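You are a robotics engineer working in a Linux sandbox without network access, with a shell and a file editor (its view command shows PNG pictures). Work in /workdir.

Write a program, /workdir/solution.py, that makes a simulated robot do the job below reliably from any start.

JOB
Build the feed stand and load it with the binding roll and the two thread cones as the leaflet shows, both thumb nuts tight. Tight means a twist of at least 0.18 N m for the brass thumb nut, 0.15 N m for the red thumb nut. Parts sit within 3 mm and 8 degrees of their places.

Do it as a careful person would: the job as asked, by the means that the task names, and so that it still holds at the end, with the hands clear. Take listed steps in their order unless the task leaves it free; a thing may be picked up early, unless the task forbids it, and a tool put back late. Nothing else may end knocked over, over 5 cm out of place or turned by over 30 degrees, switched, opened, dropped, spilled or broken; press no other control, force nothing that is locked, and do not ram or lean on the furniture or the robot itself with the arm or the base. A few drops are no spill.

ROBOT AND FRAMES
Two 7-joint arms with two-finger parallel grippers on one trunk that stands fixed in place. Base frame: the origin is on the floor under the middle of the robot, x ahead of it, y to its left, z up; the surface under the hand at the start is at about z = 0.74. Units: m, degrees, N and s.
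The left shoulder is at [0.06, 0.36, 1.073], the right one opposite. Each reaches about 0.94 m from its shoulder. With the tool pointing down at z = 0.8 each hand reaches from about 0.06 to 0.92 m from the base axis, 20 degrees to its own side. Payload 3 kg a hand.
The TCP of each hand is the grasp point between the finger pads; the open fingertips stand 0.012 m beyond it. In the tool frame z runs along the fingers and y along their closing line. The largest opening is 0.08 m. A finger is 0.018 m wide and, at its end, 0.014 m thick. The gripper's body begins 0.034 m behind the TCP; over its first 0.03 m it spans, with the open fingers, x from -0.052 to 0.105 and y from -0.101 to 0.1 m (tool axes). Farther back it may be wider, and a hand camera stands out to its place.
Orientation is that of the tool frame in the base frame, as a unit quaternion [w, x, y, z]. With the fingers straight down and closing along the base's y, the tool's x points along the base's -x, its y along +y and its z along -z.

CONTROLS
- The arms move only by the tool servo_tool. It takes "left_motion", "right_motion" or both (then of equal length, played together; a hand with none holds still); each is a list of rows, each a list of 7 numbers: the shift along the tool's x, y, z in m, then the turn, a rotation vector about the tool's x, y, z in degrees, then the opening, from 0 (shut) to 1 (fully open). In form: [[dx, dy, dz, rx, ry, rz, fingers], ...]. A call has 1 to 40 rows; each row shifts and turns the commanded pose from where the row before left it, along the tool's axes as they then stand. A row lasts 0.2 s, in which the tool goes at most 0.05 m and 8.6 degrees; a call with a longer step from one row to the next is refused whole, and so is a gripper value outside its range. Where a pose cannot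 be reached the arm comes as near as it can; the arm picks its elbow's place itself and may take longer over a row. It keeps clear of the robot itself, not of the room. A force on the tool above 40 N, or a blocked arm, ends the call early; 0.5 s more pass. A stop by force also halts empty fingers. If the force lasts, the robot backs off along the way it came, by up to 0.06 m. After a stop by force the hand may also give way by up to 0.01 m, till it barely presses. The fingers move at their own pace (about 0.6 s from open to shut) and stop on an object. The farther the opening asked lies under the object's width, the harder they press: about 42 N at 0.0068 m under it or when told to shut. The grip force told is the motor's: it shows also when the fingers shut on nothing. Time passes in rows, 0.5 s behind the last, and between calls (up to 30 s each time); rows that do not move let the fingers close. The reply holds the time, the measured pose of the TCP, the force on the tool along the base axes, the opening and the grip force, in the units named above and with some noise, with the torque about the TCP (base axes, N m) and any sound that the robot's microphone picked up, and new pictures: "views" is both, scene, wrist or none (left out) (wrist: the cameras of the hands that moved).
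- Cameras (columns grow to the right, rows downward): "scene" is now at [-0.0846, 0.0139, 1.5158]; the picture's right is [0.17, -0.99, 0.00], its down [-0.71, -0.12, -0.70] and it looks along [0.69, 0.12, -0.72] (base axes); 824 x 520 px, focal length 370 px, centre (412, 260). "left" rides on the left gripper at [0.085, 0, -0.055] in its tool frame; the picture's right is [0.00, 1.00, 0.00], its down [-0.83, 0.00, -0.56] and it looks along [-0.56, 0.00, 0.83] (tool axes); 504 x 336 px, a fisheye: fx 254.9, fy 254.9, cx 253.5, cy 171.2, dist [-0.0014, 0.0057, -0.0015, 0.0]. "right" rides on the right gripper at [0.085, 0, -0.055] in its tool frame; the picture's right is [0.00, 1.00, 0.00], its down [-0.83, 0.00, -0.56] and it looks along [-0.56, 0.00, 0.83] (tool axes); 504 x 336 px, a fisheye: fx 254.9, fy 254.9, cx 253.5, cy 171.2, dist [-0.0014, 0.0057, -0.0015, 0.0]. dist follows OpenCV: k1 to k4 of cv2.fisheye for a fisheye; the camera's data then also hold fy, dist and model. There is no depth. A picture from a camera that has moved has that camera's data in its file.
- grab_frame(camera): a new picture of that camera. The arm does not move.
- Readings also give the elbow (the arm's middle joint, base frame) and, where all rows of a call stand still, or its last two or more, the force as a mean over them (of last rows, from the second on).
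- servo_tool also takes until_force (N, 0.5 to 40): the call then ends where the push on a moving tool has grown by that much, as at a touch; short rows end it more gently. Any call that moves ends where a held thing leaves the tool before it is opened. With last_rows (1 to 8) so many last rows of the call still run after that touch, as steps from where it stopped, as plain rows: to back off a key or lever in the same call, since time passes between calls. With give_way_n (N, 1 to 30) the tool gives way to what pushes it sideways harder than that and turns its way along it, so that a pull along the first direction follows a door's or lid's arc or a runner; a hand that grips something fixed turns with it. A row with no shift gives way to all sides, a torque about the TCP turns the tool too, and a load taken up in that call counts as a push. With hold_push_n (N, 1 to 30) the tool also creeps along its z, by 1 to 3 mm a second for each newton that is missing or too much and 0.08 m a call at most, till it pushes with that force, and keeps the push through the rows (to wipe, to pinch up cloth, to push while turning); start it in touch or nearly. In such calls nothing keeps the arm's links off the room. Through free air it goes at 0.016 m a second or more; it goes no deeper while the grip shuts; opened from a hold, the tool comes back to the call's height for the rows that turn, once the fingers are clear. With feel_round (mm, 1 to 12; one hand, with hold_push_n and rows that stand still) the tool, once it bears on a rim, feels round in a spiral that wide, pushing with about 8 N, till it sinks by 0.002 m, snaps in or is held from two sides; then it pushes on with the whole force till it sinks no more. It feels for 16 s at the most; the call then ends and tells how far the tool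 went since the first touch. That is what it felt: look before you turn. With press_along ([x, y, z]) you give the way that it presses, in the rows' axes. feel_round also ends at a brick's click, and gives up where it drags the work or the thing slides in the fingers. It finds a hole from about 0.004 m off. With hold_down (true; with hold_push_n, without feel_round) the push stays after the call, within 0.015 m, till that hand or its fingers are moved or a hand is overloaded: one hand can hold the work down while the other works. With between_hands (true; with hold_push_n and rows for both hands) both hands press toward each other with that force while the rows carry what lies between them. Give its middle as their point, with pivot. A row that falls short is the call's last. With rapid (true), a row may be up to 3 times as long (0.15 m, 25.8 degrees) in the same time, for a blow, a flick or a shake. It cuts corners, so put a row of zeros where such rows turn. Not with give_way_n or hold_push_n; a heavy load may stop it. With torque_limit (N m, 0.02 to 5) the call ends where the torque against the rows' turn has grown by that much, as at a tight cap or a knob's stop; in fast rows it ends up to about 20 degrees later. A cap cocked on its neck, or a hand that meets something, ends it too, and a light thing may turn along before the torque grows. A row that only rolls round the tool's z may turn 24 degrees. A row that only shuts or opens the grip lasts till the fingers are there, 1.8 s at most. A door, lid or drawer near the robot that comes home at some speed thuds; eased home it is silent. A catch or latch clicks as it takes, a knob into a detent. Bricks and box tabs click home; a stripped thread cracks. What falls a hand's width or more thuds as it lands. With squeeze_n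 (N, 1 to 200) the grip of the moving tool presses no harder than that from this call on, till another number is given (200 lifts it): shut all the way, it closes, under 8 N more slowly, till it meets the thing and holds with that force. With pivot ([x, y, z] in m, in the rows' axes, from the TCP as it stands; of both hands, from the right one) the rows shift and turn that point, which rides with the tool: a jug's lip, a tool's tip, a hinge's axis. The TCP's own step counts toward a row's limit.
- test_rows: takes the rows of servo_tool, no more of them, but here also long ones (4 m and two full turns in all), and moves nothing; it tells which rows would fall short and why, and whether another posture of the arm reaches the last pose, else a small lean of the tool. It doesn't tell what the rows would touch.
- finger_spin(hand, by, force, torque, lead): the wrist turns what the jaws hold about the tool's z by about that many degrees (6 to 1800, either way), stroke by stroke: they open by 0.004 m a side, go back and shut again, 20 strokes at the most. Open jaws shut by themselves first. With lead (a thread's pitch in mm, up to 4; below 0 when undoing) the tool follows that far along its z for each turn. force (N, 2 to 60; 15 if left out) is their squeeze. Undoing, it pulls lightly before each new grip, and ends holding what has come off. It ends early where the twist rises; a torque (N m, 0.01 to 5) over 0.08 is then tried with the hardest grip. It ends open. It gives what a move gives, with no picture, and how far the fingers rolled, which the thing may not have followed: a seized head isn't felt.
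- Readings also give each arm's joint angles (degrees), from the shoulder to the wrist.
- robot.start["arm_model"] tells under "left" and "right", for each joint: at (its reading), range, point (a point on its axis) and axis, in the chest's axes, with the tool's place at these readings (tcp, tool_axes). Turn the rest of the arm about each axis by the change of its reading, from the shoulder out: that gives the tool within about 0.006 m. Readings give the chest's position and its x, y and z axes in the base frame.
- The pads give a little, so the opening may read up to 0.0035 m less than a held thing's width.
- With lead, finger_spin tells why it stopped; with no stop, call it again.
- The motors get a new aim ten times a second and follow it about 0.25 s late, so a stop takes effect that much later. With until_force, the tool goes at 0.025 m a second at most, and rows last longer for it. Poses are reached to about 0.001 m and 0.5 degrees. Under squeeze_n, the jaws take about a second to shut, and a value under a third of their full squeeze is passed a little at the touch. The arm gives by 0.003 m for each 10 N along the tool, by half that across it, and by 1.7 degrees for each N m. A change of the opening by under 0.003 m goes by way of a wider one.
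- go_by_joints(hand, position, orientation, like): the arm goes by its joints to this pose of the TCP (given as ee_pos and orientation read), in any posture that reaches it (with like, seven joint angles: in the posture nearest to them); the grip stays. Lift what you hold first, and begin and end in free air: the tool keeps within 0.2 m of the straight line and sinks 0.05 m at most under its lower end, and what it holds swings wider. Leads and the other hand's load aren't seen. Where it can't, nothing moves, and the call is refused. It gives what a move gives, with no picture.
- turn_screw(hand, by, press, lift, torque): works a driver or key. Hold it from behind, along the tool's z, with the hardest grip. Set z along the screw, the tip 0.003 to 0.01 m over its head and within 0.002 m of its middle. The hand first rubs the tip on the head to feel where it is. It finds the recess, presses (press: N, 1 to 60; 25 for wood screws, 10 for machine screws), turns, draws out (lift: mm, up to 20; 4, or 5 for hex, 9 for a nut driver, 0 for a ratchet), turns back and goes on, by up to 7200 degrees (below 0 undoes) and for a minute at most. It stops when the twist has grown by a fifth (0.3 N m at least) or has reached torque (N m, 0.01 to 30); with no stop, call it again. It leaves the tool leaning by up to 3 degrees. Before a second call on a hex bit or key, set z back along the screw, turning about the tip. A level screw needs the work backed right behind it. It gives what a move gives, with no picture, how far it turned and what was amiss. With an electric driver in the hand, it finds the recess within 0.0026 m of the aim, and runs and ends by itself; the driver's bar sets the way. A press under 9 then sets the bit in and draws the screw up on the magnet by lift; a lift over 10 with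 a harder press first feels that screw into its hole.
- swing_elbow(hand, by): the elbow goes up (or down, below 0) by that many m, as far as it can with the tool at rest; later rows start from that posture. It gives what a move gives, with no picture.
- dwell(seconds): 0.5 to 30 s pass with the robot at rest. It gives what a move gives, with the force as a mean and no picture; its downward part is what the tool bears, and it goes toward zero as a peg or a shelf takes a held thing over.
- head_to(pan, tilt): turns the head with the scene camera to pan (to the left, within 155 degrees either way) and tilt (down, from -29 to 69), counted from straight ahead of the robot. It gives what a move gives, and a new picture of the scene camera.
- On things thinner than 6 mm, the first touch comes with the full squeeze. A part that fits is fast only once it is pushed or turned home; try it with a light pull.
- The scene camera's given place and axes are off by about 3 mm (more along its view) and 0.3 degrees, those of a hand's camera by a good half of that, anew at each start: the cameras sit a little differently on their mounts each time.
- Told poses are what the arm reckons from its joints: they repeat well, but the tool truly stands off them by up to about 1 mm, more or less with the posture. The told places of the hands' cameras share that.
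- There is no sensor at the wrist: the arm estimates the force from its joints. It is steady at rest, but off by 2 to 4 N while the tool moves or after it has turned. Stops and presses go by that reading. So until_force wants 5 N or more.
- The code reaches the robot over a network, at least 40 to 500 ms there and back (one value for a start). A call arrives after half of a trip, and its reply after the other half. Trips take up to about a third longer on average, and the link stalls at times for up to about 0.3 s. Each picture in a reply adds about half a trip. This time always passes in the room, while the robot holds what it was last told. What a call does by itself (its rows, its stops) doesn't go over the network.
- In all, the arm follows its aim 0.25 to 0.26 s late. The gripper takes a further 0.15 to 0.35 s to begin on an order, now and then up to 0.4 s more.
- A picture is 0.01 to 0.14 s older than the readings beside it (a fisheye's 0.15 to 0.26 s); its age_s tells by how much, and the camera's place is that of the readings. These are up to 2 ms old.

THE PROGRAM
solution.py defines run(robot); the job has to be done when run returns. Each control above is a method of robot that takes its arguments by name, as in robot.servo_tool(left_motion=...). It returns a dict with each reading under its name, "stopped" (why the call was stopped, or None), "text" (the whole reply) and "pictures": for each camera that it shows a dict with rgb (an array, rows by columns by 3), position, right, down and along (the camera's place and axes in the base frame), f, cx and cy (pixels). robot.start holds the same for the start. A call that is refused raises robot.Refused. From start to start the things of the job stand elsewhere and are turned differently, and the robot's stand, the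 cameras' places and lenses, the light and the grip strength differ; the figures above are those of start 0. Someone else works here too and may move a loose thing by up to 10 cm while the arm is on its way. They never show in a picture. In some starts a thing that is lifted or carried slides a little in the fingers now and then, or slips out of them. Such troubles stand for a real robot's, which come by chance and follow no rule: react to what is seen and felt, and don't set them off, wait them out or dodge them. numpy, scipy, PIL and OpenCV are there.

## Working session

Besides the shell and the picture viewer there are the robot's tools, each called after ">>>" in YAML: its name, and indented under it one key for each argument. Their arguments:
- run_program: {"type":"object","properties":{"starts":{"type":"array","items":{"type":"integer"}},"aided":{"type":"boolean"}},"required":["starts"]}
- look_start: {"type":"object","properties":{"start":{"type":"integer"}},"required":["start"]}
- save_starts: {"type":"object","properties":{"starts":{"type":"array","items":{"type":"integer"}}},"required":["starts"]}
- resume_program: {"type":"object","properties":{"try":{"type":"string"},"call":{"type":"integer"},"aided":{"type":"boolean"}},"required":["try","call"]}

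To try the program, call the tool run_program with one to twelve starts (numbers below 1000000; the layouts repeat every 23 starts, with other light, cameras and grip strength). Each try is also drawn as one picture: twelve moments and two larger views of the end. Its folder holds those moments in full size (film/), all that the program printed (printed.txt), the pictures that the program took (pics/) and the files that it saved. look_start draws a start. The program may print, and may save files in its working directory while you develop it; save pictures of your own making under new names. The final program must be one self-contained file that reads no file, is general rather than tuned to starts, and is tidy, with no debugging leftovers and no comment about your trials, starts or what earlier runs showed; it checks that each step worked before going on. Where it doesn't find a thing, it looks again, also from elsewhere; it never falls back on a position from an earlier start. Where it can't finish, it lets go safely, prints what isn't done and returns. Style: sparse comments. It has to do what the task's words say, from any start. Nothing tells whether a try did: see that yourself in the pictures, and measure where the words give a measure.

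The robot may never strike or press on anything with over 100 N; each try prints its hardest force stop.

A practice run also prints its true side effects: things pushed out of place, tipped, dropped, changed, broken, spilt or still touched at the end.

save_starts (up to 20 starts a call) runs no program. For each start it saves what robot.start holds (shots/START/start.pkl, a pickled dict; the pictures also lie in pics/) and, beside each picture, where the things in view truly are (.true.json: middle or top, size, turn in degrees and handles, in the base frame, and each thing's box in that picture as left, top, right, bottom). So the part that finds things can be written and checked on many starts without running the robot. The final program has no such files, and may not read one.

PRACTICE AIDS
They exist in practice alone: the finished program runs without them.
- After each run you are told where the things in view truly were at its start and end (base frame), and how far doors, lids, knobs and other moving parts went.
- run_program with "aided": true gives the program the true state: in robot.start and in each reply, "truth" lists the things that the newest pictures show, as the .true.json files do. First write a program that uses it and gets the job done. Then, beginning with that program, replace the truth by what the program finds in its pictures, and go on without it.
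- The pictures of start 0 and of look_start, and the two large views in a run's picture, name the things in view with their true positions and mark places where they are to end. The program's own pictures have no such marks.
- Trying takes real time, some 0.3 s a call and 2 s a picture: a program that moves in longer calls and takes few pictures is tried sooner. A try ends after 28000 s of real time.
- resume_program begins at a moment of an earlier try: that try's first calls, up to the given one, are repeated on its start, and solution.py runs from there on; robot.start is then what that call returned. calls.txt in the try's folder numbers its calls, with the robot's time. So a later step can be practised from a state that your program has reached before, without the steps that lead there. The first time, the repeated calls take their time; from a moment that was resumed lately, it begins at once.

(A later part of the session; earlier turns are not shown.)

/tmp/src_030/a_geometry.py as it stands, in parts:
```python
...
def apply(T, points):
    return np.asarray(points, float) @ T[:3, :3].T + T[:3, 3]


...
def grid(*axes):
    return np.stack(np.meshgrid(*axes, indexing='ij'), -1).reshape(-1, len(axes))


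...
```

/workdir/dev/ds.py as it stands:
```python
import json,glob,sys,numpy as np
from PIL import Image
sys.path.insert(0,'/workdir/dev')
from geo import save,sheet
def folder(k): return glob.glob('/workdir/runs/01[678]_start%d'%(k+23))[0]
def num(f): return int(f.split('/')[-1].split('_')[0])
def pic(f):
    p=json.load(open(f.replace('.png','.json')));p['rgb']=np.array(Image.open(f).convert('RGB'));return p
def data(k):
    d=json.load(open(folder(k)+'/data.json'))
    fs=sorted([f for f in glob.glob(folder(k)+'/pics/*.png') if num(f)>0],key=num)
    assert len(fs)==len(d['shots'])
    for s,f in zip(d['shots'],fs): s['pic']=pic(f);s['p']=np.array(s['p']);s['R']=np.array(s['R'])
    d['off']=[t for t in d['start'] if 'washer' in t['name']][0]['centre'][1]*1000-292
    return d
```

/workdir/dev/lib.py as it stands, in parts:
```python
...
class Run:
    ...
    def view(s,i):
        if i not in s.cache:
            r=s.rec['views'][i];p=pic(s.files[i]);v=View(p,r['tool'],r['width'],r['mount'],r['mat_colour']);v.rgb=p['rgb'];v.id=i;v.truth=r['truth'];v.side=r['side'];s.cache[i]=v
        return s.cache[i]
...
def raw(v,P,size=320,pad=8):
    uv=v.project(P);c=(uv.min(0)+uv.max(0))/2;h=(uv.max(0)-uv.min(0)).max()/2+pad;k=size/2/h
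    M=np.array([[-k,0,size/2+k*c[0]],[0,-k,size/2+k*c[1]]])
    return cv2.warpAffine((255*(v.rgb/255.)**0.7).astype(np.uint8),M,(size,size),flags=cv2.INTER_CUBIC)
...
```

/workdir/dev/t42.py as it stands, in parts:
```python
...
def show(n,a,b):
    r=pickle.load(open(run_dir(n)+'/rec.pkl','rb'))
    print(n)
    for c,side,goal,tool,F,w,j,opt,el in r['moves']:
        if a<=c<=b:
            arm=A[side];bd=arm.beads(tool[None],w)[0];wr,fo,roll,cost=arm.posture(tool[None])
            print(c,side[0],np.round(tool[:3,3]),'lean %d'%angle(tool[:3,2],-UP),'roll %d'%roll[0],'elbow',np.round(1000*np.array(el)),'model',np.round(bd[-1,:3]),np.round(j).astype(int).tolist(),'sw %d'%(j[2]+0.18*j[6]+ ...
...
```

>>> run_program:
  starts: [0,2,3,4,7,12,13,15,18,22,38,41]
  aided: true

```text
start 0: the program ran to its end; ended at 1147 s after 535 calls; force stops 0; side effects: none; picture: runs/030_start0/film.png
truly, at the start (base frame, m): red felt washer middle [0.72, 0.292, 0.763], turned -90.0 degrees; white reel flange middle [0.78, 0.45, 0.759], turned 119.0 degrees; small binding roll middle [0.82, 0.298, 0.764], turned -90.0 degrees; yellow reel flange middle [0.615, 0.489, 0.76], turned 170.0 degrees; brake spring middle [0.653, 0.322, 0.769], turned -90.0 degrees; green guide roller middle [0.593, 0.295, 0.776], turned -90.0 degrees; spool pin middle [0.593, -0.155, 0.794], turned -90.0 degrees; spool plate middle [0.835, -0.168, 0.765], turned -90.0 degrees; orange foam pad middle [0.747, -0.168, 0.765], turned -90.0 degrees; cone holder middle [0.838, -0.41, 0.755], turned -167.0 degrees; small black thread cone middle [0.921, -0.357, 0.785], turned -27.0 degrees; spool pin middle [0.593, -0.207, 0.794], turned -90.0 degrees; spool plate middle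 [0.835, -0.256, 0.765], turned -90.0 degrees; orange foam pad middle [0.747, -0.256, 0.765], turned -90.0 degrees; cone holder middle [0.819, -0.099, 0.772], turned 46.0 degrees; small red thread cone middle [0.665, -0.316, 0.797], turned 133.0 degrees
truly, at the end (base frame, m): white reel flange middle [0.693, 0.161, 0.775], turned 99.0 degrees; small binding roll middle [0.693, 0.161, 0.783], turned 158.0 degrees; yellow reel flange middle [0.693, 0.161, 0.804], turned 111.0 degrees; brake spring middle [0.694, 0.161, 0.821], turned -80.0 degrees; green guide roller middle [0.638, 0.091, 0.779], turned -169.0 degrees; spool plate middle [0.677, -0.059, 0.786], turned -40.0 degrees; orange foam pad middle [0.677, 0.039, 0.789], turned 0.0 degrees; small black thread cone middle [0.677, 0.038, 0.838], turned 64.0 degrees; spool plate middle [0.677, 0.039, 0.786], turned 10.0 degrees; orange foam pad middle [0.677, -0.059, 0.789], turned -69.0 degrees; small red thread cone middle [0.676, -0.06, 0.838], turned 134.0 degrees; square mast middle [0.74, -0.01, 0.854], turned -92.0 degrees; thread guide arm middle [0.71, -0.009, 0.925], turned -92.0 degrees; brass thumb nut middle [0.693, 0.161, 0.836], turned -56.0 degrees; red thumb nut middle [0.74, -0.01, 0.944], turned -109.0 degrees; door lever middle [0.389, 0.616, 1.021], turned to -0.0 degrees (shut 0.0, open 40.0)
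truly, parts that move: door lever turns from 0 (shut) to 40 (open) degrees: -0 at the start, -0 to -0 on the way, -0 at the end
The feed stand is built and loaded, and both thumb nuts are tight.

start 2: the program ran to its end; ended at 1207 s after 524 calls; force stops 0; side effects: none; picture: runs/030_start2/film.png
truly, at the start (base frame, m): red felt washer middle [0.72, 0.242, 0.763], turned -90.0 degrees; white reel flange middle [0.841, 0.456, 0.758], turned 81.0 degrees; small binding roll middle [0.82, 0.248, 0.764], turned -90.0 degrees; yellow reel flange middle [0.65, 0.388, 0.76], turned 5.0 degrees; brake spring middle [0.653, 0.272, 0.769], turned -90.0 degrees; green guide roller middle [0.593, 0.245, 0.776], turned -90.0 degrees; spool pin middle [0.593, -0.205, 0.794], turned -90.0 degrees; spool plate middle [0.835, -0.218, 0.765], turned -90.0 degrees; orange foam pad middle [0.747, -0.218, 0.765], turned -90.0 degrees; cone holder middle [0.597, -0.384, 0.772], turned 160.0 degrees; small black thread cone middle [0.563, -0.15, 0.797], turned 33.0 degrees; spool pin middle [0.593, -0.257, 0.794], turned -90.0 degrees; spool plate middle [0.835, -0.306, 0.765], turned -90.0 degrees; orange foam pad middle [0.747, -0.306, 0.765], turned -90.0 degrees; cone holder middle [0.597, -0.455, 0.76], turned -24.0 degrees; small red thread cone middle [0.697, -0.471, 0.785], turned -172.0 degrees
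truly, at the end (base frame, m): white reel flange middle [0.695, 0.11, 0.775], turned -97.0 degrees; small binding roll middle [0.695, 0.11, 0.783], turned 173.0 degrees; yellow reel flange middle [0.695, 0.11, 0.804], turned 5.0 degrees; brake spring middle [0.694, 0.11, 0.821], turned -140.0 degrees; green guide roller middle [0.638, 0.04, 0.779], turned 169.0 degrees; spool plate middle [0.677, -0.11, 0.786], turned 30.0 degrees; orange foam pad middle [0.677, -0.012, 0.789], turned 1.0 degrees; small black thread cone middle [0.677, -0.013, 0.838], turned 34.0 degrees; spool plate middle [0.677, -0.012, 0.786], turned 12.0 degrees; orange foam pad middle [0.677, -0.11, 0.789], turned -80.0 degrees; small red thread cone middle [0.677, -0.111, 0.838], turned -172.0 degrees; square mast middle [0.741, -0.061, 0.854], turned -92.0 degrees; thread guide arm middle [0.71, -0.059, 0.925], turned -93.0 degrees; brass thumb nut middle [0.695, 0.11, 0.836], turned -171.0 degrees; red thumb nut middle [0.741, -0.061, 0.944], turned 114.0 degrees; door lever middle [0.389, 0.566, 1.021], turned to -0.0 degrees (shut 0.0, open 40.0)
truly, parts that move: door lever turns from 0 (shut) to 40 (open) degrees: -0 at the start, -0 to -0 on the way, -0 at the end
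Trying again: the black cone slipped out of the fingers.
The feed stand is built and loaded, and both thumb nuts are tight.

start 3: the program ran to its end; ended at 1487 s after 440 calls; force stops 0; side effects: feed reel nut on the floor; picture: runs/030_start3/film.png
truly, at the start (base frame, m): red felt washer middle [0.72, 0.342, 0.763], turned -90.0 degrees; white reel flange middle [0.837, 0.508, 0.759], turned 53.0 degrees; small binding roll middle [0.82, 0.348, 0.764], turned -90.0 degrees; yellow reel flange middle [0.657, 0.512, 0.76], turned 2.0 degrees; brake spring middle [0.653, 0.372, 0.769], turned -90.0 degrees; green guide roller middle [0.593, 0.345, 0.776], turned -90.0 degrees; spool pin middle [0.593, -0.105, 0.794], turned -90.0 degrees; spool plate middle [0.835, -0.118, 0.765], turned -90.0 degrees; orange foam pad middle [0.747, -0.118, 0.765], turned -90.0 degrees; cone holder middle [0.908, -0.141, 0.76], turned 142.0 degrees; small black thread cone middle [0.837, -0.357, 0.785], turned -101.0 degrees; spool pin middle [0.593, -0.157, 0.794], turned -90.0 degrees; spool plate middle [0.835, -0.206, 0.765], turned -90.0 degrees; orange foam pad middle [0.747, -0.206, 0.765], turned -90.0 degrees; cone holder middle [0.688, -0.311, 0.772], turned 178.0 degrees; small red thread cone middle [0.76, -0.288, 0.797], turned -90.0 degrees
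truly, at the end (base frame, m): white reel flange middle [0.695, 0.21, 0.775], turned 64.0 degrees; small binding roll middle [0.694, 0.209, 0.783], turned 123.0 degrees; yellow reel flange middle [0.695, 0.21, 0.804], turned 2.0 degrees; brake spring middle [0.674, 0.349, 0.759], turned -176.0 degrees; green guide roller middle [0.639, 0.14, 0.779], turned -100.0 degrees; spool pin middle [0.593, -0.105, 0.794], turned -90.0 degrees; spool plate middle [0.835, -0.118, 0.765], turned -90.0 degrees; orange foam pad middle [0.747, -0.118, 0.765], turned -90.0 degrees; cone holder middle [0.908, -0.141, 0.76], turned 142.0 degrees; small black thread cone middle [0.837, -0.357, 0.785], turned -101.0 degrees; spool pin middle [0.593, -0.157, 0.794], turned -90.0 degrees; spool plate middle [0.835, -0.206, 0.765], turned -90.0 degrees; orange foam pad middle [0.747, -0.206, 0.765], turned -90.0 degrees; cone holder middle [0.688, -0.311, 0.772], turned 178.0 degrees; small red thread cone middle [0.76, -0.288, 0.797], turned -90.0 degrees; square mast middle [0.845, -0.288, 0.842], turned -90.0 degrees
Trying again: the roll slipped out of the fingers.
Trying again: the spring slipped out of the fingers.
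Trying again: there is no way to take the spring.
Trying again: there is no way to take the spring.
Trying again: the brass nut slipped out of the fingers.
Trying again: the brass nut is not to be found.
Trying again: the nut has left its post.
Trying again: there is no way to take the brass nut.
Trying again: the brass nut is not to be found.
Trying again: there is no way to take the brass nut.
Trying again: there is no way to take the brass nut.
Trying again: there is no way to take the brass nut.
Trying again: the brass nut is not to be found.
Trying again: the brass nut is not to be found.
Stopped: the brass nut could not be fitted. Not fitted: brass nut, pin, pin, plate, plate, pad, pad, holder, holder, black cone, red cone, mast, guide, red nut.

start 4: the program ran to its end; ended at 1080 s after 503 calls; force stops 0; side effects: none; picture: runs/030_start4/film.png
truly, at the start (base frame, m): red felt washer middle [0.72, 0.342, 0.763], turned -90.0 degrees; white reel flange middle [0.8, 0.472, 0.759], turned -90.0 degrees; small binding roll middle [0.82, 0.348, 0.764], turned -90.0 degrees; yellow reel flange middle [0.63, 0.522, 0.76], turned 142.0 degrees; brake spring middle [0.653, 0.372, 0.769], turned -90.0 degrees; green guide roller middle [0.593, 0.345, 0.776], turned -90.0 degrees; spool pin middle [0.593, -0.105, 0.794], turned -90.0 degrees; spool plate middle [0.835, -0.118, 0.765], turned -90.0 degrees; orange foam pad middle [0.747, -0.118, 0.765], turned -90.0 degrees; cone holder middle [0.928, -0.145, 0.76], turned 105.0 degrees; small black thread cone middle [0.661, -0.359, 0.785], turned 105.0 degrees; spool pin middle [0.593, -0.157, 0.794], turned -90.0 degrees; spool plate middle [0.835, -0.206, 0.765], turned -90.0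 degrees; orange foam pad middle [0.747, -0.206, 0.765], turned -90.0 degrees; cone holder middle [0.563, -0.209, 0.772], turned 61.0 degrees; small red thread cone middle [0.761, -0.359, 0.785], turned 80.0 degrees
truly, at the end (base frame, m): white reel flange middle [0.694, 0.21, 0.775], turned -60.0 degrees; small binding roll middle [0.694, 0.21, 0.783], turned -170.0 degrees; yellow reel flange middle [0.694, 0.21, 0.804], turned 143.0 degrees; brake spring middle [0.694, 0.211, 0.821], turned 140.0 degrees; green guide roller middle [0.638, 0.14, 0.779], turned -59.0 degrees; spool plate middle [0.677, -0.01, 0.786], turned 39.0 degrees; orange foam pad middle [0.676, 0.088, 0.789], turned 0.0 degrees; cone holder middle [0.677, -0.01, 0.813], turned 16.0 degrees; small black thread cone middle [0.676, 0.089, 0.838], turned -75.0 degrees; spool pin middle [0.677, -0.01, 0.806], turned -90.0 degrees; spool plate middle [0.676, 0.089, 0.786], turned -90.0 degrees; orange foam pad middle [0.677, -0.01, 0.789], turned -69.0 degrees; small red thread cone middle [0.676, -0.011, 0.838], turned 80.0 degrees; square mast middle [0.741, 0.04, 0.854], turned -92.0 degrees; thread guide arm middle [0.71, 0.041, 0.925], turned -92.0 degrees; brass thumb nut middle [0.694, 0.21, 0.836], turned -150.0 degrees
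The feed stand is built and loaded, and both thumb nuts are tight.

start 7: the program ran to its end; ended at 1294 s after 512 calls; force stops 0; side effects: none; picture: runs/030_start7/film.png
truly, at the start (base frame, m): red felt washer middle [0.72, 0.292, 0.763], turned -90.0 degrees; white reel flange middle [0.805, 0.449, 0.759], turned 67.0 degrees; small binding roll middle [0.82, 0.298, 0.764], turned -90.0 degrees; yellow reel flange middle [0.593, 0.453, 0.76], turned 45.0 degrees; brake spring middle [0.653, 0.322, 0.769], turned -90.0 degrees; green guide roller middle [0.593, 0.295, 0.776], turned -90.0 degrees; spool pin middle [0.593, -0.155, 0.794], turned -90.0 degrees; spool plate middle [0.835, -0.168, 0.765], turned -90.0 degrees; orange foam pad middle [0.747, -0.168, 0.765], turned -90.0 degrees; cone holder middle [0.933, -0.265, 0.76], turned -166.0 degrees; small black thread cone middle [0.912, -0.2, 0.785], turned 96.0 degrees; spool pin middle [0.593, -0.207, 0.794], turned -90.0 degrees; spool plate middle [0.835, -0.256, 0.765], turned -90.0 degrees; orange foam pad middle [0.747, -0.256, 0.765], turned -90.0 degrees; cone holder middle [0.776, -0.334, 0.772], turned -138.0 degrees; small red thread cone middle [0.697, -0.421, 0.785], turned -52.0 degrees
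truly, at the end (base frame, m): white reel flange middle [0.694, 0.16, 0.775], turned -12.0 degrees; small binding roll middle [0.694, 0.16, 0.783], turned -109.0 degrees; yellow reel flange middle [0.694, 0.16, 0.804], turned 45.0 degrees; brake spring middle [0.694, 0.16, 0.821], turned 139.0 degrees; green guide roller middle [0.639, 0.09, 0.779], turned -160.0 degrees; spool plate middle [0.677, -0.06, 0.786], turned -11.0 degrees; orange foam pad middle [0.677, 0.038, 0.789], turned 0.0 degrees; small black thread cone middle [0.676, 0.037, 0.838], turned 86.0 degrees; spool plate middle [0.677, 0.038, 0.786], turned -30.0 degrees; orange foam pad middle [0.677, -0.06, 0.789], turned -41.0 degrees; small red thread cone middle [0.676, -0.062, 0.838], turned -52.0 degrees; square mast middle [0.741, -0.01, 0.854], turned -92.0 degrees; thread guide arm middle [0.71, -0.009, 0.925], turned -92.0 degrees; brass thumb nut middle [0.694, 0.16, 0.836], turned -95.0 degrees; red thumb nut middle [0.741, -0.01, 0.944], turned -3.0 degrees; door lever middle [0.389, 0.616, 1.021], turned to -0.0 degrees (shut 0.0, open 40.0)
truly, parts that move: door lever turns from 0 (shut) to 40 (open) degrees: -0 at the start, -0 to -0 on the way, -0 at the end
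The feed stand is built and loaded, and both thumb nuts are tight.

start 12: the program ran to its end; ended at 1153 s after 504 calls; force stops 0; side effects: none; picture: runs/030_start12/film.png
truly, at the start (base frame, m): red felt washer middle [0.72, 0.292, 0.763], turned -90.0 degrees; white reel flange middle [0.876, 0.431, 0.759], turned -178.0 degrees; small binding roll middle [0.82, 0.298, 0.764], turned -90.0 degrees; yellow reel flange middle [0.605, 0.484, 0.76], turned -35.0 degrees; brake spring middle [0.653, 0.322, 0.769], turned -90.0 degrees; green guide roller middle [0.593, 0.295, 0.776], turned -90.0 degrees; spool pin middle [0.593, -0.155, 0.794], turned -90.0 degrees; spool plate middle [0.835, -0.168, 0.765], turned -90.0 degrees; orange foam pad middle [0.747, -0.168, 0.765], turned -90.0 degrees; cone holder middle [0.555, -0.049, 0.772], turned 39.0 degrees; small black thread cone middle [0.606, -0.351, 0.797], turned -65.0 degrees; spool pin middle [0.593, -0.207, 0.794], turned -90.0 degrees; spool plate middle [0.835, -0.256, 0.765], turned -90.0 degrees; orange foam pad middle [0.747, -0.256, 0.765], turned -90.0 degrees; cone holder middle [0.938, -0.362, 0.76], turned -137.0 degrees; small red thread cone middle [0.751, -0.411, 0.785], turned 125.0 degrees
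truly, at the end (base frame, m): white reel flange middle [0.694, 0.161, 0.775], turned 23.0 degrees; small binding roll middle [0.694, 0.16, 0.783], turned -78.0 degrees; yellow reel flange middle [0.694, 0.16, 0.804], turned -95.0 degrees; brake spring middle [0.693, 0.16, 0.821], turned -139.0 degrees; green guide roller middle [0.638, 0.09, 0.779], turned 170.0 degrees; spool plate middle [0.677, -0.06, 0.786], turned -10.0 degrees; orange foam pad middle [0.676, 0.038, 0.789], turned 1.0 degrees; small black thread cone middle [0.676, 0.037, 0.838], turned -74.0 degrees; spool plate middle [0.676, 0.038, 0.786], turned -75.0 degrees; orange foam pad middle [0.677, -0.059, 0.789], turned -119.0 degrees; small red thread cone middle [0.676, -0.061, 0.838], turned 125.0 degrees; square mast middle [0.74, -0.01, 0.854], turned -3.0 degrees; thread guide arm middle [0.71, -0.009, 0.925], turned -93.0 degrees; brass thumb nut middle [0.694, 0.161, 0.836], turned 46.0 degrees; red thumb nut middle [0.74, -0.01, 0.944], turned 38.0 degrees; door lever middle [0.389, 0.616, 1.021], turned to -0.0 degrees (shut 0.0, open 40.0)
truly, parts that move: door lever turns from 0 (shut) to 40 (open) degrees: -0 at the start, -0 to -0 on the way, -0 at the end
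The feed stand is built and loaded, and both thumb nuts are tight.

start 13: the program ran to its end; ended at 1133 s after 525 calls; force stops 0; side effects: none; picture: runs/030_start13/film.png
truly, at the start (base frame, m): red felt washer middle [0.72, 0.292, 0.763], turned -90.0 degrees; white reel flange middle [0.785, 0.475, 0.759], turned -88.0 degrees; small binding roll middle [0.82, 0.298, 0.764], turned -90.0 degrees; yellow reel flange middle [0.609, 0.506, 0.759], turned 55.0 degrees; brake spring middle [0.653, 0.322, 0.769], turned -90.0 degrees; green guide roller middle [0.593, 0.295, 0.776], turned -90.0 degrees; spool pin middle [0.593, -0.155, 0.794], turned -90.0 degrees; spool plate middle [0.835, -0.168, 0.765], turned -90.0 degrees; orange foam pad middle [0.747, -0.168, 0.765], turned -90.0 degrees; cone holder middle [0.904, -0.202, 0.765], turned 9.0 degrees; small black thread cone middle [0.609, -0.363, 0.797], turned 115.0 degrees; spool pin middle [0.593, -0.207, 0.794], turned -90.0 degrees; spool plate middle [0.835, -0.256, 0.765], turned -90.0 degrees; orange foam pad middle [0.747, -0.256, 0.765], turned -90.0 degrees; cone holder middle [0.819, -0.418, 0.76], turned 62.0 degrees; small red thread cone middle [0.793, -0.334, 0.797], turned 10.0 degrees
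truly, at the end (base frame, m): white reel flange middle [0.694, 0.16, 0.775], turned -158.0 degrees; small binding roll middle [0.694, 0.16, 0.783], turned -78.0 degrees; yellow reel flange middle [0.694, 0.16, 0.804], turned 116.0 degrees; brake spring middle [0.694, 0.16, 0.821], turned -160.0 degrees; green guide roller middle [0.639, 0.09, 0.779], turned -160.0 degrees; spool plate middle [0.677, -0.06, 0.786], turned -30.0 degrees; orange foam pad middle [0.677, 0.038, 0.789], turned 1.0 degrees; small black thread cone middle [0.676, 0.039, 0.838], turned 115.0 degrees; spool plate middle [0.677, 0.038, 0.786], turned 51.0 degrees; orange foam pad middle [0.677, -0.06, 0.789], turned -110.0 degrees; small red thread cone middle [0.678, -0.061, 0.838], turned 120.0 degrees; square mast middle [0.741, -0.01, 0.854], turned -92.0 degrees; thread guide arm middle [0.71, -0.009, 0.925], turned -93.0 degrees; brass thumb nut middle [0.694, 0.16, 0.836], turned -118.0 degrees; red thumb nut middle [0.741, -0.01, 0.944], turned 116.0 degrees; door lever middle [0.389, 0.616, 1.021], turned to -0.0 degrees (shut 0.0, open 40.0)
truly, parts that move: door lever turns from 0 (shut) to 40 (open) degrees: -0 at the start, -0 to -0 on the way, -0 at the end
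The feed stand is built and loaded, and both thumb nuts are tight.

start 15: the program ran to its end; ended at 1210 s after 537 calls; force stops 0; side effects: none; picture: runs/030_start15/film.png
truly, at the start (base frame, m): red felt washer middle [0.72, 0.292, 0.763], turned -90.0 degrees; white reel flange middle [0.786, 0.465, 0.759], turned 1.0 degrees; small binding roll middle [0.82, 0.298, 0.764], turned -90.0 degrees; yellow reel flange middle [0.635, 0.447, 0.76], turned 77.0 degrees; brake spring middle [0.653, 0.322, 0.769], turned -90.0 degrees; green guide roller middle [0.593, 0.295, 0.776], turned -90.0 degrees; spool pin middle [0.593, -0.155, 0.794], turned -90.0 degrees; spool plate middle [0.835, -0.168, 0.765], turned -90.0 degrees; orange foam pad middle [0.747, -0.168, 0.765], turned -90.0 degrees; cone holder middle [0.585, -0.023, 0.772], turned 85.0 degrees; small black thread cone middle [0.568, -0.372, 0.797], turned -145.0 degrees; spool pin middle [0.593, -0.207, 0.794], turned -90.0 degrees; spool plate middle [0.835, -0.256, 0.765], turned -90.0 degrees; orange foam pad middle [0.747, -0.256, 0.765], turned -90.0 degrees; cone holder middle [0.92, -0.386, 0.755], turned -96.0 degrees; small red thread cone middle [0.667, -0.191, 0.797], turned 35.0 degrees
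truly, at the end (base frame, m): white reel flange middle [0.693, 0.16, 0.775], turned -79.0 degrees; small binding roll middle [0.692, 0.16, 0.783], turned 151.0 degrees; yellow reel flange middle [0.693, 0.161, 0.804], turned 78.0 degrees; brake spring middle [0.693, 0.161, 0.821], turned -169.0 degrees; green guide roller middle [0.638, 0.09, 0.779], turned 170.0 degrees; spool plate middle [0.677, -0.06, 0.786], turned -10.0 degrees; orange foam pad middle [0.676, 0.039, 0.789], turned -60.0 degrees; small black thread cone middle [0.675, 0.039, 0.838], turned -135.0 degrees; spool plate middle [0.676, 0.038, 0.786], turned -120.0 degrees; orange foam pad middle [0.677, -0.059, 0.789], turned -70.0 degrees; small red thread cone middle [0.676, -0.06, 0.838], turned 35.0 degrees; square mast middle [0.74, -0.01, 0.854], turned -2.0 degrees; thread guide arm middle [0.71, -0.009, 0.925], turned -92.0 degrees; brass thumb nut middle [0.693, 0.161, 0.836], turned -117.0 degrees; red thumb nut middle [0.74, -0.01, 0.944], turned -132.0 degrees; door lever middle [0.389, 0.616, 1.021], turned to -0.0 degrees (shut 0.0, open 40.0)
truly, parts that move: door lever turns from 0 (shut) to 40 (open) degrees: -0 at the start, -0 to -0 on the way, -0 at the end
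The feed stand is built and loaded, and both thumb nuts are tight.

start 18: the program crashed; ended at 1125 s after 438 calls; force stops 0; side effects: none; picture: runs/030_start18/film.png
truly, at the start (base frame, m): red felt washer middle [0.72, 0.292, 0.763], turned -90.0 degrees; white reel flange middle [0.862, 0.45, 0.759], turned -174.0 degrees; small binding roll middle [0.82, 0.298, 0.764], turned -90.0 degrees; yellow reel flange middle [0.597, 0.475, 0.76], turned -125.0 degrees; brake spring middle [0.653, 0.322, 0.769], turned -90.0 degrees; green guide roller middle [0.593, 0.295, 0.776], turned -90.0 degrees; spool pin middle [0.593, -0.155, 0.794], turned -90.0 degrees; spool plate middle [0.835, -0.168, 0.765], turned -90.0 degrees; orange foam pad middle [0.747, -0.168, 0.765], turned -90.0 degrees; cone holder middle [0.854, -0.087, 0.772], turned 62.0 degrees; small black thread cone middle [0.826, -0.419, 0.785], turned 95.0 degrees; spool pin middle [0.593, -0.207, 0.794], turned -90.0 degrees; spool plate middle [0.835, -0.256, 0.765], turned -90.0 degrees; orange foam pad middle [0.747, -0.256, 0.765], turned -90.0 degrees; cone holder middle [0.923, -0.354, 0.755], turned -99.0 degrees; small red thread cone middle [0.681, -0.378, 0.797], turned 174.0 degrees
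truly, at the end (base frame, m): white reel flange middle [0.694, 0.16, 0.775], turned 86.0 degrees; small binding roll middle [0.694, 0.16, 0.783], turned -108.0 degrees; yellow reel flange middle [0.694, 0.16, 0.804], turned -175.0 degrees; brake spring middle [0.695, 0.161, 0.821], turned -93.0 degrees; green guide roller middle [0.638, 0.09, 0.779], turned -60.0 degrees; spool pin middle [0.676, 0.038, 0.806], turned -89.0 degrees; spool plate middle [0.676, -0.06, 0.786], turned -9.0 degrees; orange foam pad middle [0.676, 0.038, 0.789], turned -1.0 degrees; cone holder middle [0.676, 0.039, 0.813], turned -179.0 degrees; small black thread cone middle [0.676, 0.038, 0.838], turned 97.0 degrees; spool pin middle [0.677, -0.059, 0.806], turned -100.0 degrees; spool plate middle [0.676, 0.038, 0.786], turned -19.0 degrees; orange foam pad middle [0.676, -0.06, 0.789], turned 21.0 degrees; cone holder middle [0.676, -0.06, 0.813], turned 86.0 degrees; small red thread cone middle [0.676, -0.061, 0.838], turned 175.0 degrees; square mast middle [0.738, -0.061, 0.779], turned 37.0 degrees
Trying again: the mast slipped out of the fingers.
Trying again: the holder slipped out of the fingers.
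solution.py:1235: RuntimeWarning: invalid value encountered in scalar subtract
  plan = self.direct(thing, stop, picks, best.cost - extra)
Traceback (most recent call last):
  File "solution.py", line 1920, in run
    job.build()
    ~~~~~~~~~^^
  File "solution.py", line 1791, in build
    self.advance(steps[0])
    ~~~~~~~~~~~~^^^^^^^^^^
  File "solution.py", line 1770, in advance
    log('plan', step.name, plan, goal)
    ~~~^^^^^^^^^^^^^^^^^^^^^^^^^^^^^^^
  File "solution.py", line 1856, in log
    say('PLAN', name, *(('none',) if not p.arm else (p.thing.name, p.arm.side, 'cost %.1f pitch %d' % (p.cost, angle(p.grip.tool[:3, 2], -UP)), 'from', _r(p.thing.T[:3, 3], 0), '' if p.goal is goal else 'to %s' % _r(p.goal.T[:3, 3], 0))))
                                                                                                                                                                                                                        ^^^^^^^^
AttributeError: 'NoneType' object has no attribute 'T'

start 22: the program ran to its end; ended at 1147 s after 508 calls; force stops 0; side effects: none; picture: runs/030_start22/film.png
truly, at the start (base frame, m): red felt washer middle [0.72, 0.292, 0.763], turned -90.0 degrees; white reel flange middle [0.873, 0.48, 0.759], turned 106.0 degrees; small binding roll middle [0.82, 0.298, 0.764], turned -90.0 degrees; yellow reel flange middle [0.631, 0.488, 0.76], turned 108.0 degrees; brake spring middle [0.653, 0.322, 0.769], turned -90.0 degrees; green guide roller middle [0.593, 0.295, 0.776], turned -90.0 degrees; spool pin middle [0.593, -0.155, 0.794], turned -90.0 degrees; spool plate middle [0.835, -0.168, 0.765], turned -90.0 degrees; orange foam pad middle [0.747, -0.168, 0.765], turned -90.0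 degrees; cone holder middle [0.574, 0.055, 0.772], turned -172.0 degrees; small black thread cone middle [0.563, -0.306, 0.797], turned -19.0 degrees; spool pin middle [0.593, -0.207, 0.794], turned -90.0 degrees; spool plate middle [0.835, -0.256, 0.765], turned -90.0 degrees; orange foam pad middle [0.747, -0.256, 0.765], turned -90.0 degrees; cone holder middle [0.935, -0.345, 0.76], turned -108.0 degrees; small red thread cone middle [0.672, -0.406, 0.785], turned -54.0 degrees
truly, at the end (base frame, m): white reel flange middle [0.694, 0.16, 0.775], turned -65.0 degrees; small binding roll middle [0.694, 0.159, 0.783], turned -172.0 degrees; yellow reel flange middle [0.694, 0.16, 0.804], turned 48.0 degrees; brake spring middle [0.695, 0.16, 0.821], turned -172.0 degrees; green guide roller middle [0.638, 0.09, 0.779], turned -160.0 degrees; spool plate middle [0.677, -0.06, 0.786], turned -11.0 degrees; orange foam pad middle [0.677, 0.039, 0.789], turned -11.0 degrees; small black thread cone middle [0.676, 0.037, 0.838], turned -9.0 degrees; spool plate middle [0.677, 0.039, 0.786], turned -71.0 degrees; orange foam pad middle [0.677, -0.06, 0.789], turned -11.0 degrees; cone holder middle [0.677, -0.06, 0.813], turned -139.0 degrees; small red thread cone middle [0.677, -0.062, 0.838], turned -54.0 degrees; square mast middle [0.741, -0.01, 0.854], turned -92.0 degrees; thread guide arm middle [0.71, -0.01, 0.925], turned -92.0 degrees; brass thumb nut middle [0.694, 0.16, 0.836], turned 67.0 degrees; red thumb nut middle [0.741, -0.01, 0.944], turned -144.0 degrees
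The feed stand is built and loaded, and both thumb nuts are tight.

start 38: the program ran to its end; ended at 1249 s after 532 calls; force stops 0; side effects: none; picture: runs/030_start38/film.png
truly, at the start (base frame, m): red felt washer middle [0.72, 0.292, 0.763], turned -90.0 degrees; white reel flange middle [0.786, 0.465, 0.759], turned 1.0 degrees; small binding roll middle [0.82, 0.298, 0.764], turned -90.0 degrees; yellow reel flange middle [0.635, 0.447, 0.76], turned 77.0 degrees; brake spring middle [0.653, 0.322, 0.769], turned -90.0 degrees; green guide roller middle [0.593, 0.295, 0.776], turned -90.0 degrees; spool pin middle [0.593, -0.155, 0.794], turned -90.0 degrees; spool plate middle [0.835, -0.168, 0.765], turned -90.0 degrees; orange foam pad middle [0.747, -0.168, 0.765], turned -90.0 degrees; cone holder middle [0.585, -0.023, 0.772], turned 85.0 degrees; small black thread cone middle [0.568, -0.372, 0.797], turned -145.0 degrees; spool pin middle [0.593, -0.207, 0.794], turned -90.0 degrees; spool plate middle [0.835, -0.256, 0.765], turned -90.0 degrees; orange foam pad middle [0.747, -0.256, 0.765], turned -90.0 degrees; cone holder middle [0.92, -0.386, 0.755], turned -96.0 degrees; small red thread cone middle [0.667, -0.191, 0.797], turned 35.0 degrees
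truly, at the end (base frame, m): white reel flange middle [0.694, 0.16, 0.775], turned -29.0 degrees; small binding roll middle [0.694, 0.16, 0.783], turned -88.0 degrees; yellow reel flange middle [0.694, 0.16, 0.804], turned 78.0 degrees; brake spring middle [0.693, 0.16, 0.821], turned -130.0 degrees; green guide roller middle [0.639, 0.09, 0.779], turned -160.0 degrees; spool plate middle [0.676, -0.059, 0.786], turned 60.0 degrees; orange foam pad middle [0.677, 0.038, 0.789], turned -61.0 degrees; small black thread cone middle [0.675, 0.037, 0.838], turned -135.0 degrees; spool plate middle [0.676, 0.038, 0.786], turned -100.0 degrees; orange foam pad middle [0.676, -0.059, 0.789], turned -30.0 degrees; small red thread cone middle [0.676, -0.06, 0.838], turned 35.0 degrees; square mast middle [0.74, -0.011, 0.854], turned -92.0 degrees; thread guide arm middle [0.71, -0.009, 0.925], turned -93.0 degrees; brass thumb nut middle [0.694, 0.16, 0.836], turned -112.0 degrees; red thumb nut middle [0.74, -0.011, 0.944], turned -126.0 degrees; door lever middle [0.389, 0.616, 1.021], turned to -0.0 degrees (shut 0.0, open 40.0)
truly, parts that move: door lever turns from 0 (shut) to 40 (open) degrees: -0 at the start, -0 to -0 on the way, -0 at the end
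The feed stand is built and loaded, and both thumb nuts are tight.

start 41: the program ran to its end; ended at 1408 s after 560 calls; force stops 0; side effects: none; picture: runs/030_start41/film.png
truly, at the start (base frame, m): red felt washer middle [0.72, 0.292, 0.763], turned -90.0 degrees; white reel flange middle [0.862, 0.45, 0.759], turned -174.0 degrees; small binding roll middle [0.82, 0.298, 0.764], turned -90.0 degrees; yellow reel flange middle [0.597, 0.475, 0.76], turned -125.0 degrees; brake spring middle [0.653, 0.322, 0.769], turned -90.0 degrees; green guide roller middle [0.593, 0.295, 0.776], turned -90.0 degrees; spool pin middle [0.593, -0.155, 0.794], turned -90.0 degrees; spool plate middle [0.835, -0.168, 0.765], turned -90.0 degrees; orange foam pad middle [0.747, -0.168, 0.765], turned -90.0 degrees; cone holder middle [0.854, -0.087, 0.772], turned 62.0 degrees; small black thread cone middle [0.826, -0.419, 0.785], turned 95.0 degrees; spool pin middle [0.593, -0.207, 0.794], turned -90.0 degrees; spool plate middle [0.835, -0.256, 0.765], turned -90.0 degrees; orange foam pad middle [0.747, -0.256, 0.765], turned -90.0 degrees; cone holder middle [0.923, -0.354, 0.755], turned -99.0 degrees; small red thread cone middle [0.681, -0.378, 0.797], turned 174.0 degrees
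truly, at the end (base frame, m): white reel flange middle [0.693, 0.161, 0.775], turned 16.0 degrees; small binding roll middle [0.693, 0.16, 0.783], turned 133.0 degrees; yellow reel flange middle [0.693, 0.16, 0.804], turned -174.0 degrees; brake spring middle [0.694, 0.161, 0.821], turned 150.0 degrees; green guide roller middle [0.638, 0.09, 0.779], turned 110.0 degrees; spool plate middle [0.677, -0.059, 0.786], turned -11.0 degrees; orange foam pad middle [0.676, 0.039, 0.789], turned 0.0 degrees; small black thread cone middle [0.675, 0.037, 0.838], turned 85.0 degrees; spool plate middle [0.676, 0.039, 0.786], turned 0.0 degrees; orange foam pad middle [0.677, -0.059, 0.789], turned -80.0 degrees; small red thread cone middle [0.676, -0.06, 0.838], turned 174.0 degrees; square mast middle [0.74, -0.01, 0.854], turned -91.0 degrees; thread guide arm middle [0.71, -0.01, 0.925], turned -91.0 degrees; brass thumb nut middle [0.693, 0.161, 0.836], turned -147.0 degrees; red thumb nut middle [0.74, -0.01, 0.944], turned -70.0 degrees; door lever middle [0.389, 0.616, 1.021], turned to -0.0 degrees (shut 0.0, open 40.0)
truly, parts that move: door lever turns from 0 (shut) to 40 (open) degrees: -0 at the start, -0 to -0 on the way, -0 at the end
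solution.py:1235: RuntimeWarning: invalid value encountered in scalar subtract
  plan = self.direct(thing, stop, picks, best.cost - extra)
The feed stand is built and loaded, and both thumb nuts are tight.
```

```bash
cd /workdir; sed -n '/PLAN spring/,$p' runs/030_start3/log.txt | grep -v "stroke" | cut -c1-185 | head -75
```

```text
 133   309 PLAN spring spring left cost 0.7 pitch 0 from [654.0, 372.0, 761.0] 
 134   313   inspect spring [-0.6, 0.1, 0.2] [0.1, -0.1, -0.0] score 0.83 share 0.21 TRUE-est [-0.4, -0.2, 0.2] tilt 0
 135   316   inspect spring [0.1, -0.2, -0.3] [0.1, -0.1, 0.0] score 0.88 share 0.20 TRUE-est [-0.4, -0.0, 0.5] tilt 0
 138   321   grip w 15.5 (16.0) F [0.4, -0.3, 1.1] 11.6
 140   325 STOPPED stopped in row 10 (left hand): the held thing left the tool; the commanded pose is now the measured one [695.0, 208.9, 900.0]
 140   325 SOUND ['heard: thud']
 140   325 TROUBLE the spring slipped out of the fingers
 145   339   onpost spring [0.1, -0.3, 5.0] t0.1 score 0.55 share 0.16 TRUE-est [-21.8, 139.9, -66.3] tilt 90
 145   339 found spring 0.9 [562.0, 176.5, 743.1] t53 False
 145   339 PLAN spring none
 145   339 TROUBLE there is no way to take the spring
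 151   358   onpost spring [-0.0, 0.0, 4.5] t0.0 score 0.71 share 0.30 TRUE-est [-21.6, 139.6, -65.8] tilt 90
 151   358 PLAN spring spring left cost 1.6 pitch 0 from [696.0, 209.0, 817.0] 
 153   368   inspect spring [2.1, -2.2, -0.4] [0.3, -0.6, -0.0] score 0.31 share 0.02 TRUE-est [-23.7, 141.8, -65.4] tilt 90
 156   382   onpost spring [0.2, -0.1, 0.5] t0.1 score 0.54 share 0.19 TRUE-est [-21.8, 139.7, -61.9] tilt 90
 156   382 found spring 0.89 [562.1, 176.3, 743.9] t52 False
 156   382 PLAN spring none
 156   382 TROUBLE there is no way to take the spring
 163   402   onpost spring [-0.0, -0.1, 3.8] t0.1 score 0.71 share 0.32 TRUE-est [-21.6, 139.7, -65.2] tilt 90
 163   402 PLAN brass nut brass nut left cost 6.9 pitch 52 from [541.0, 391.0, 747.0] to [596.0, 420.0, 752.0]
 165   412   inspect brass nut [-0.3, -0.4, 0.6] [-0.6, 1.4, -0.3] score 0.70 share 0.08 
 166   415   inspect brass nut [-0.5, 0.3, 0.1] [0.1, 0.6, 0.0] score 0.89 share 0.07 
 169   421   grip w 31.4 (31.0) F [-0.1, -1.4, 0.6] 17.0
 170   423 STOPPED stopped in row 5 (left hand): the held thing left the tool; the commanded pose is now the measured one [507.4, 392.1, 799.5]
 170   423 SOUND ['heard: thud, thud']
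 170   423 TROUBLE the brass nut slipped out of the fingers
 177   441   onpost brass nut [-0.0, 0.1, -3.4] t0.1 score 0.32 share 0.14 
 177   441 found brass nut 0.0
 182   461   onpost brass nut [0.5, -0.2, -4.0] t0.1 score 0.48 share 0.15 
 182   461 found brass nut 0.0
 189   486   onpost brass nut [0.5, -0.2, -4.0] t0.1 score 0.48 share 0.15 
 189   486 found brass nut 0.0
 195   513   onpost brass nut [1.2, -0.1, -3.9] t0.1 score 0.56 share 0.14 
 195   513 found brass nut 0.0
 201   540   onpost brass nut [1.1, -0.2, -4.3] t0.1 score 0.56 share 0.20 
 201   540 found brass nut 0.0
 201   540 TROUBLE the brass nut is not to be found
 207   563   onpost brass nut [-0.0, 0.1, -3.4] t0.1 score 0.31 share 0.15 
 207   563 found brass nut 0.0
 214   584   onpost brass nut [0.6, -0.2, -4.8] t0.1 score 0.49 share 0.17 
 214   584 found brass nut 0.0
 220   606   onpost brass nut [0.6, -0.2, -4.8] t0.1 score 0.49 share 0.17 
 220   606 found brass nut 0.0
 226   634   onpost brass nut [0.9, 0.0, -3.7] t0.1 score 0.54 share 0.17 
 226   634 found brass nut 0.0
 232   662   onpost brass nut [0.9, -0.2, -4.4] t0.1 score 0.55 share 0.21 
 235   669   host base [-0.5, 1.0, 0.5] [0.0, -0.0, -0.0] share 0.79 at [695.5, 110.4, 751.9] t0.1
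 240   683 TROUBLE the nut has left its post
 245   696   onpost brass nut [0.3, 0.5, -0.5] t0.1 score 0.43 share 0.14 
 245   696 found brass nut 0.0
 250   714   onpost brass nut [0.3, 0.5, -0.5] t0.1 score 0.43 share 0.14 
 250   714 found brass nut 0.0
 256   736   onpost brass nut [0.3, 0.5, -0.5] t0.1 score 0.43 share 0.14 
 256   736 found brass nut 0.0
 262   765   onpost brass nut [0.3, 0.5, -0.5] t0.1 score 0.43 share 0.14 
 262   765 found brass nut 0.77 [740.1, 210.7, 779.7] t90 False
 262   765 PLAN brass nut none
 262   765 TROUBLE there is no way to take the brass nut
 268   788   onpost brass nut [-0.5, -0.2, -2.8] t0.1 score 0.39 share 0.14 
 268   788 found brass nut 0.0
 274   809   onpost brass nut [-0.5, -0.2, -2.8] t0.1 score 0.39 share 0.14 
 274   809 found brass nut 0.0
 280   833   onpost brass nut [-0.5, -0.2, -2.8] t0.1 score 0.39 share 0.14 
 280   833 found brass nut 0.0
 287   863   onpost brass nut [-0.5, -0.2, -2.8] t0.1 score 0.39 share 0.14 
 287   863 found brass nut 0.0
 295   895   onpost brass nut [-0.5, -0.2, -2.8] t0.1 score 0.39 share 0.14 
 295   895 found brass nut 0.0
 295   895 TROUBLE the brass nut is not to be found
 301   918   onpost brass nut [-0.3, -0.3, -3.3] t0.1 score 0.39 share 0.14 
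 301   918 found brass nut 0.0
 307   938   onpost brass nut [-0.3, -0.3, -3.3] t0.1 score 0.39 share 0.14 
 307   938 found brass nut 0.0
 313   960   onpost brass nut [-0.3, -0.3, -3.3] t0.1 score 0.39 share 0.14 
 313   960 found brass nut 0.0
```

View /workdir/runs/030_start3/film.png

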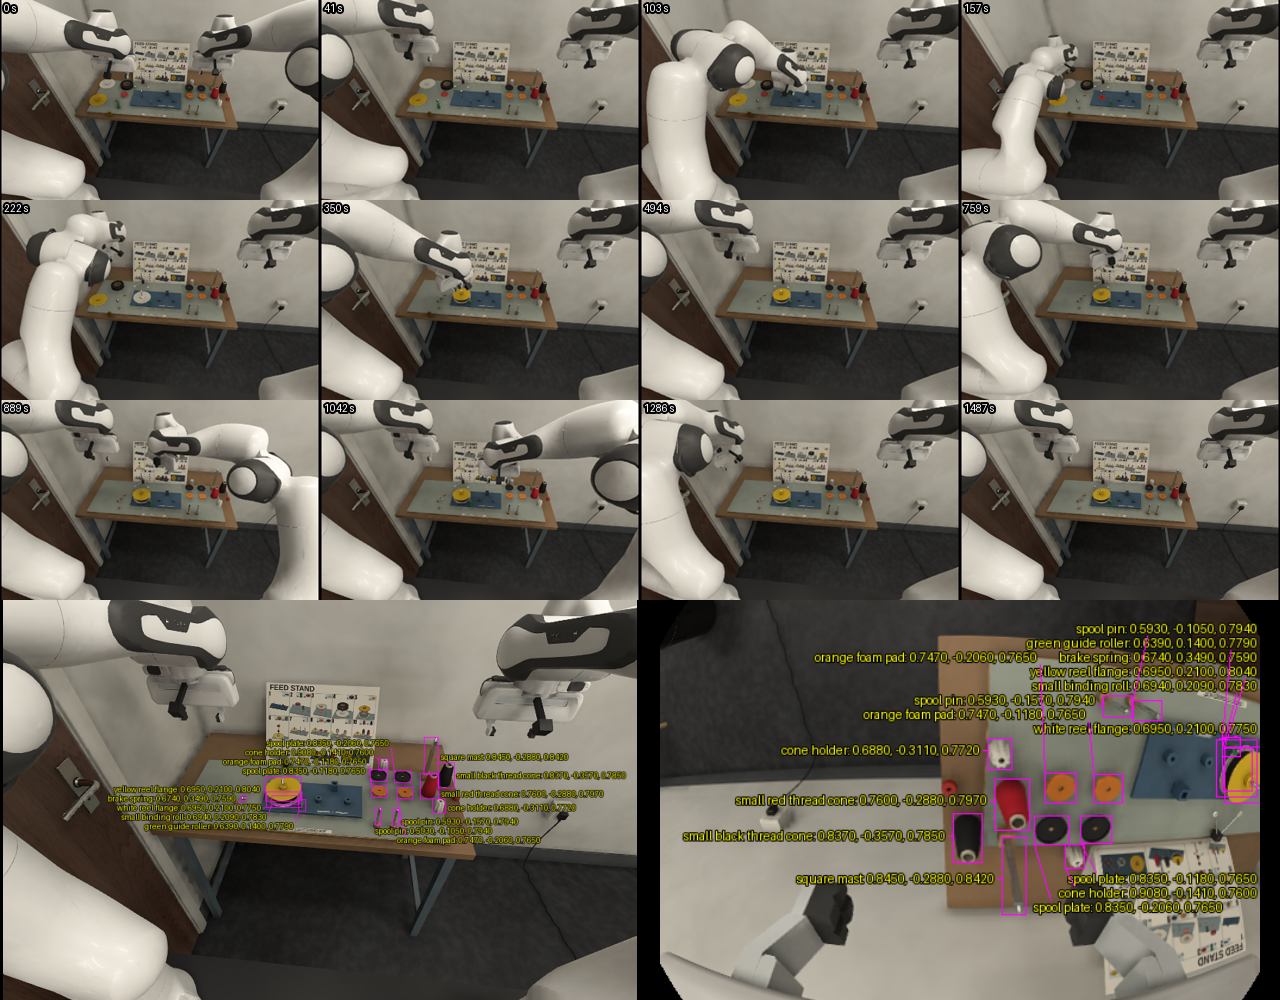

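```bash
cd /workdir/dev; export OMP_NUM_THREADS=1; grep -n "def sheet" -A8 geo.py | head -12; cat > t81.py <<'E'
from lib import *
from geo import sheet
R=Run('030_3');R0=Run('030_4')
ims=[]
box=lambda c,r: np.array(c)+grid([-r,r],[-r,r],[-r,r])
ids=[i for i in sorted(R.files) if 141<=i<=145]
print(ids)
for c in ([674,349,759],[562,176,752],[695,210,823]):
    for i in ids[:3]: ims.append(raw(R.view(i),box(c,14),200))
    for i in [i for i in sorted(R.files) if 146<=i<=151][:3]: ims.append(raw(R.view(i),box(c,14),200))
f=[f for f in R0.fits if f['kind']=='onpost' and f['name']=='spring'][0];g=[f for f in R0.fits if f['kind']=='onpost' and f['name']=='yellow flange'][0]
ims+= [raw(R0.view(f['views'][0]),box([695,210,823],14),200),raw(R0.view(g['views'][0]),box([695,210,823],14),200)]
for f in [f for f in R0.fits if f['kind'] in('inspect','hold') and f['name']=='spring']:
    ims.append(raw(R0.view(f['views'][-1]),box(apply(f['T'],[0,0,8]),14),200))
while len(ims)%6: ims.append(0*ims[0])
cv2.imwrite('/workdir/pics/show.png',np.vstack([np.hstack(ims[i:i+6]) for i in range(0,len(ims),6)])[...,::-1])
E
python t81.py | head; grep "onpost spring" ../runs/030_*/log.txt ../runs/027_*/log.txt | grep -v start3/ | cut -c1-150 | awk '{print $1,$(NF-9),$(NF-8),$10,$11,$12,$13,$14}' | head -24
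```

```text
48:def sheet(n,ims,cols,scale=1):
49-    ims=[cv2.resize(i,None,fx=scale,fy=scale,interpolation=cv2.INTER_CUBIC) if scale!=1 else i for i in ims]
50-    h=max(i.shape[0] for i in ims);w=max(i.shape[1] for i in ims)
51-    W=np.zeros((h*((len(ims)+cols-1)//cols),w*cols,3),np.uint8)
52-    for k,i in enumerate(ims): W[(k//cols)*h:(k//cols)*h+i.shape[0],(k%cols)*w:(k%cols)*w+i.shape[1]]=i
53-    save(n,W)
[143, 144, 145]
../runs/030_start0/log.txt: score 0.88 score 0.88 share 0.62 TRUE-est
../runs/030_start12/log.txt: score 0.90 score 0.90 share 0.63 TRUE-est
../runs/030_start13/log.txt: score 0.90 score 0.90 share 0.71 TRUE-est
../runs/030_start15/log.txt: score 0.89 score 0.89 share 0.70 TRUE-est
../runs/030_start18/log.txt: score 0.87 score 0.87 share 0.65 TRUE-est
../runs/030_start2/log.txt: score 0.88 score 0.88 share 0.67 TRUE-est
../runs/030_start22/log.txt: score 0.89 score 0.89 share 0.74 TRUE-est
../runs/030_start38/log.txt: score 0.90 score 0.90 share 0.61 TRUE-est
../runs/030_start4/log.txt: score 0.85 score 0.85 share 0.82 TRUE-est
../runs/030_start41/log.txt: score 0.88 score 0.88 share 0.82 TRUE-est
../runs/030_start7/log.txt: score 0.84 score 0.84 share 0.89 TRUE-est
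../runs/027_start47/log.txt: onpost spring score 0.86 share 0.63 
../runs/027_start51/log.txt: onpost spring score 0.91 share 0.82 
../runs/027_start52/log.txt: onpost spring score 0.88 share 0.48 
../runs/027_start54/log.txt: onpost spring score 0.88 share 0.69 
../runs/027_start55/log.txt: onpost spring score 0.92 share 0.70 
../runs/027_start56/log.txt: onpost spring score 0.75 share 0.84 
../runs/027_start57/log.txt: onpost spring score 0.89 share 0.82 
../runs/027_start60/log.txt: onpost spring score 0.86 share 0.75 
../runs/027_start62/log.txt: onpost spring score 0.85 share 0.61 
../runs/027_start63/log.txt: onpost spring score 0.93 share 0.65 
../runs/027_start65/log.txt: onpost spring score 0.87 share 0.66 
../runs/027_start66/log.txt: onpost spring score 0.88 share 0.47 
```

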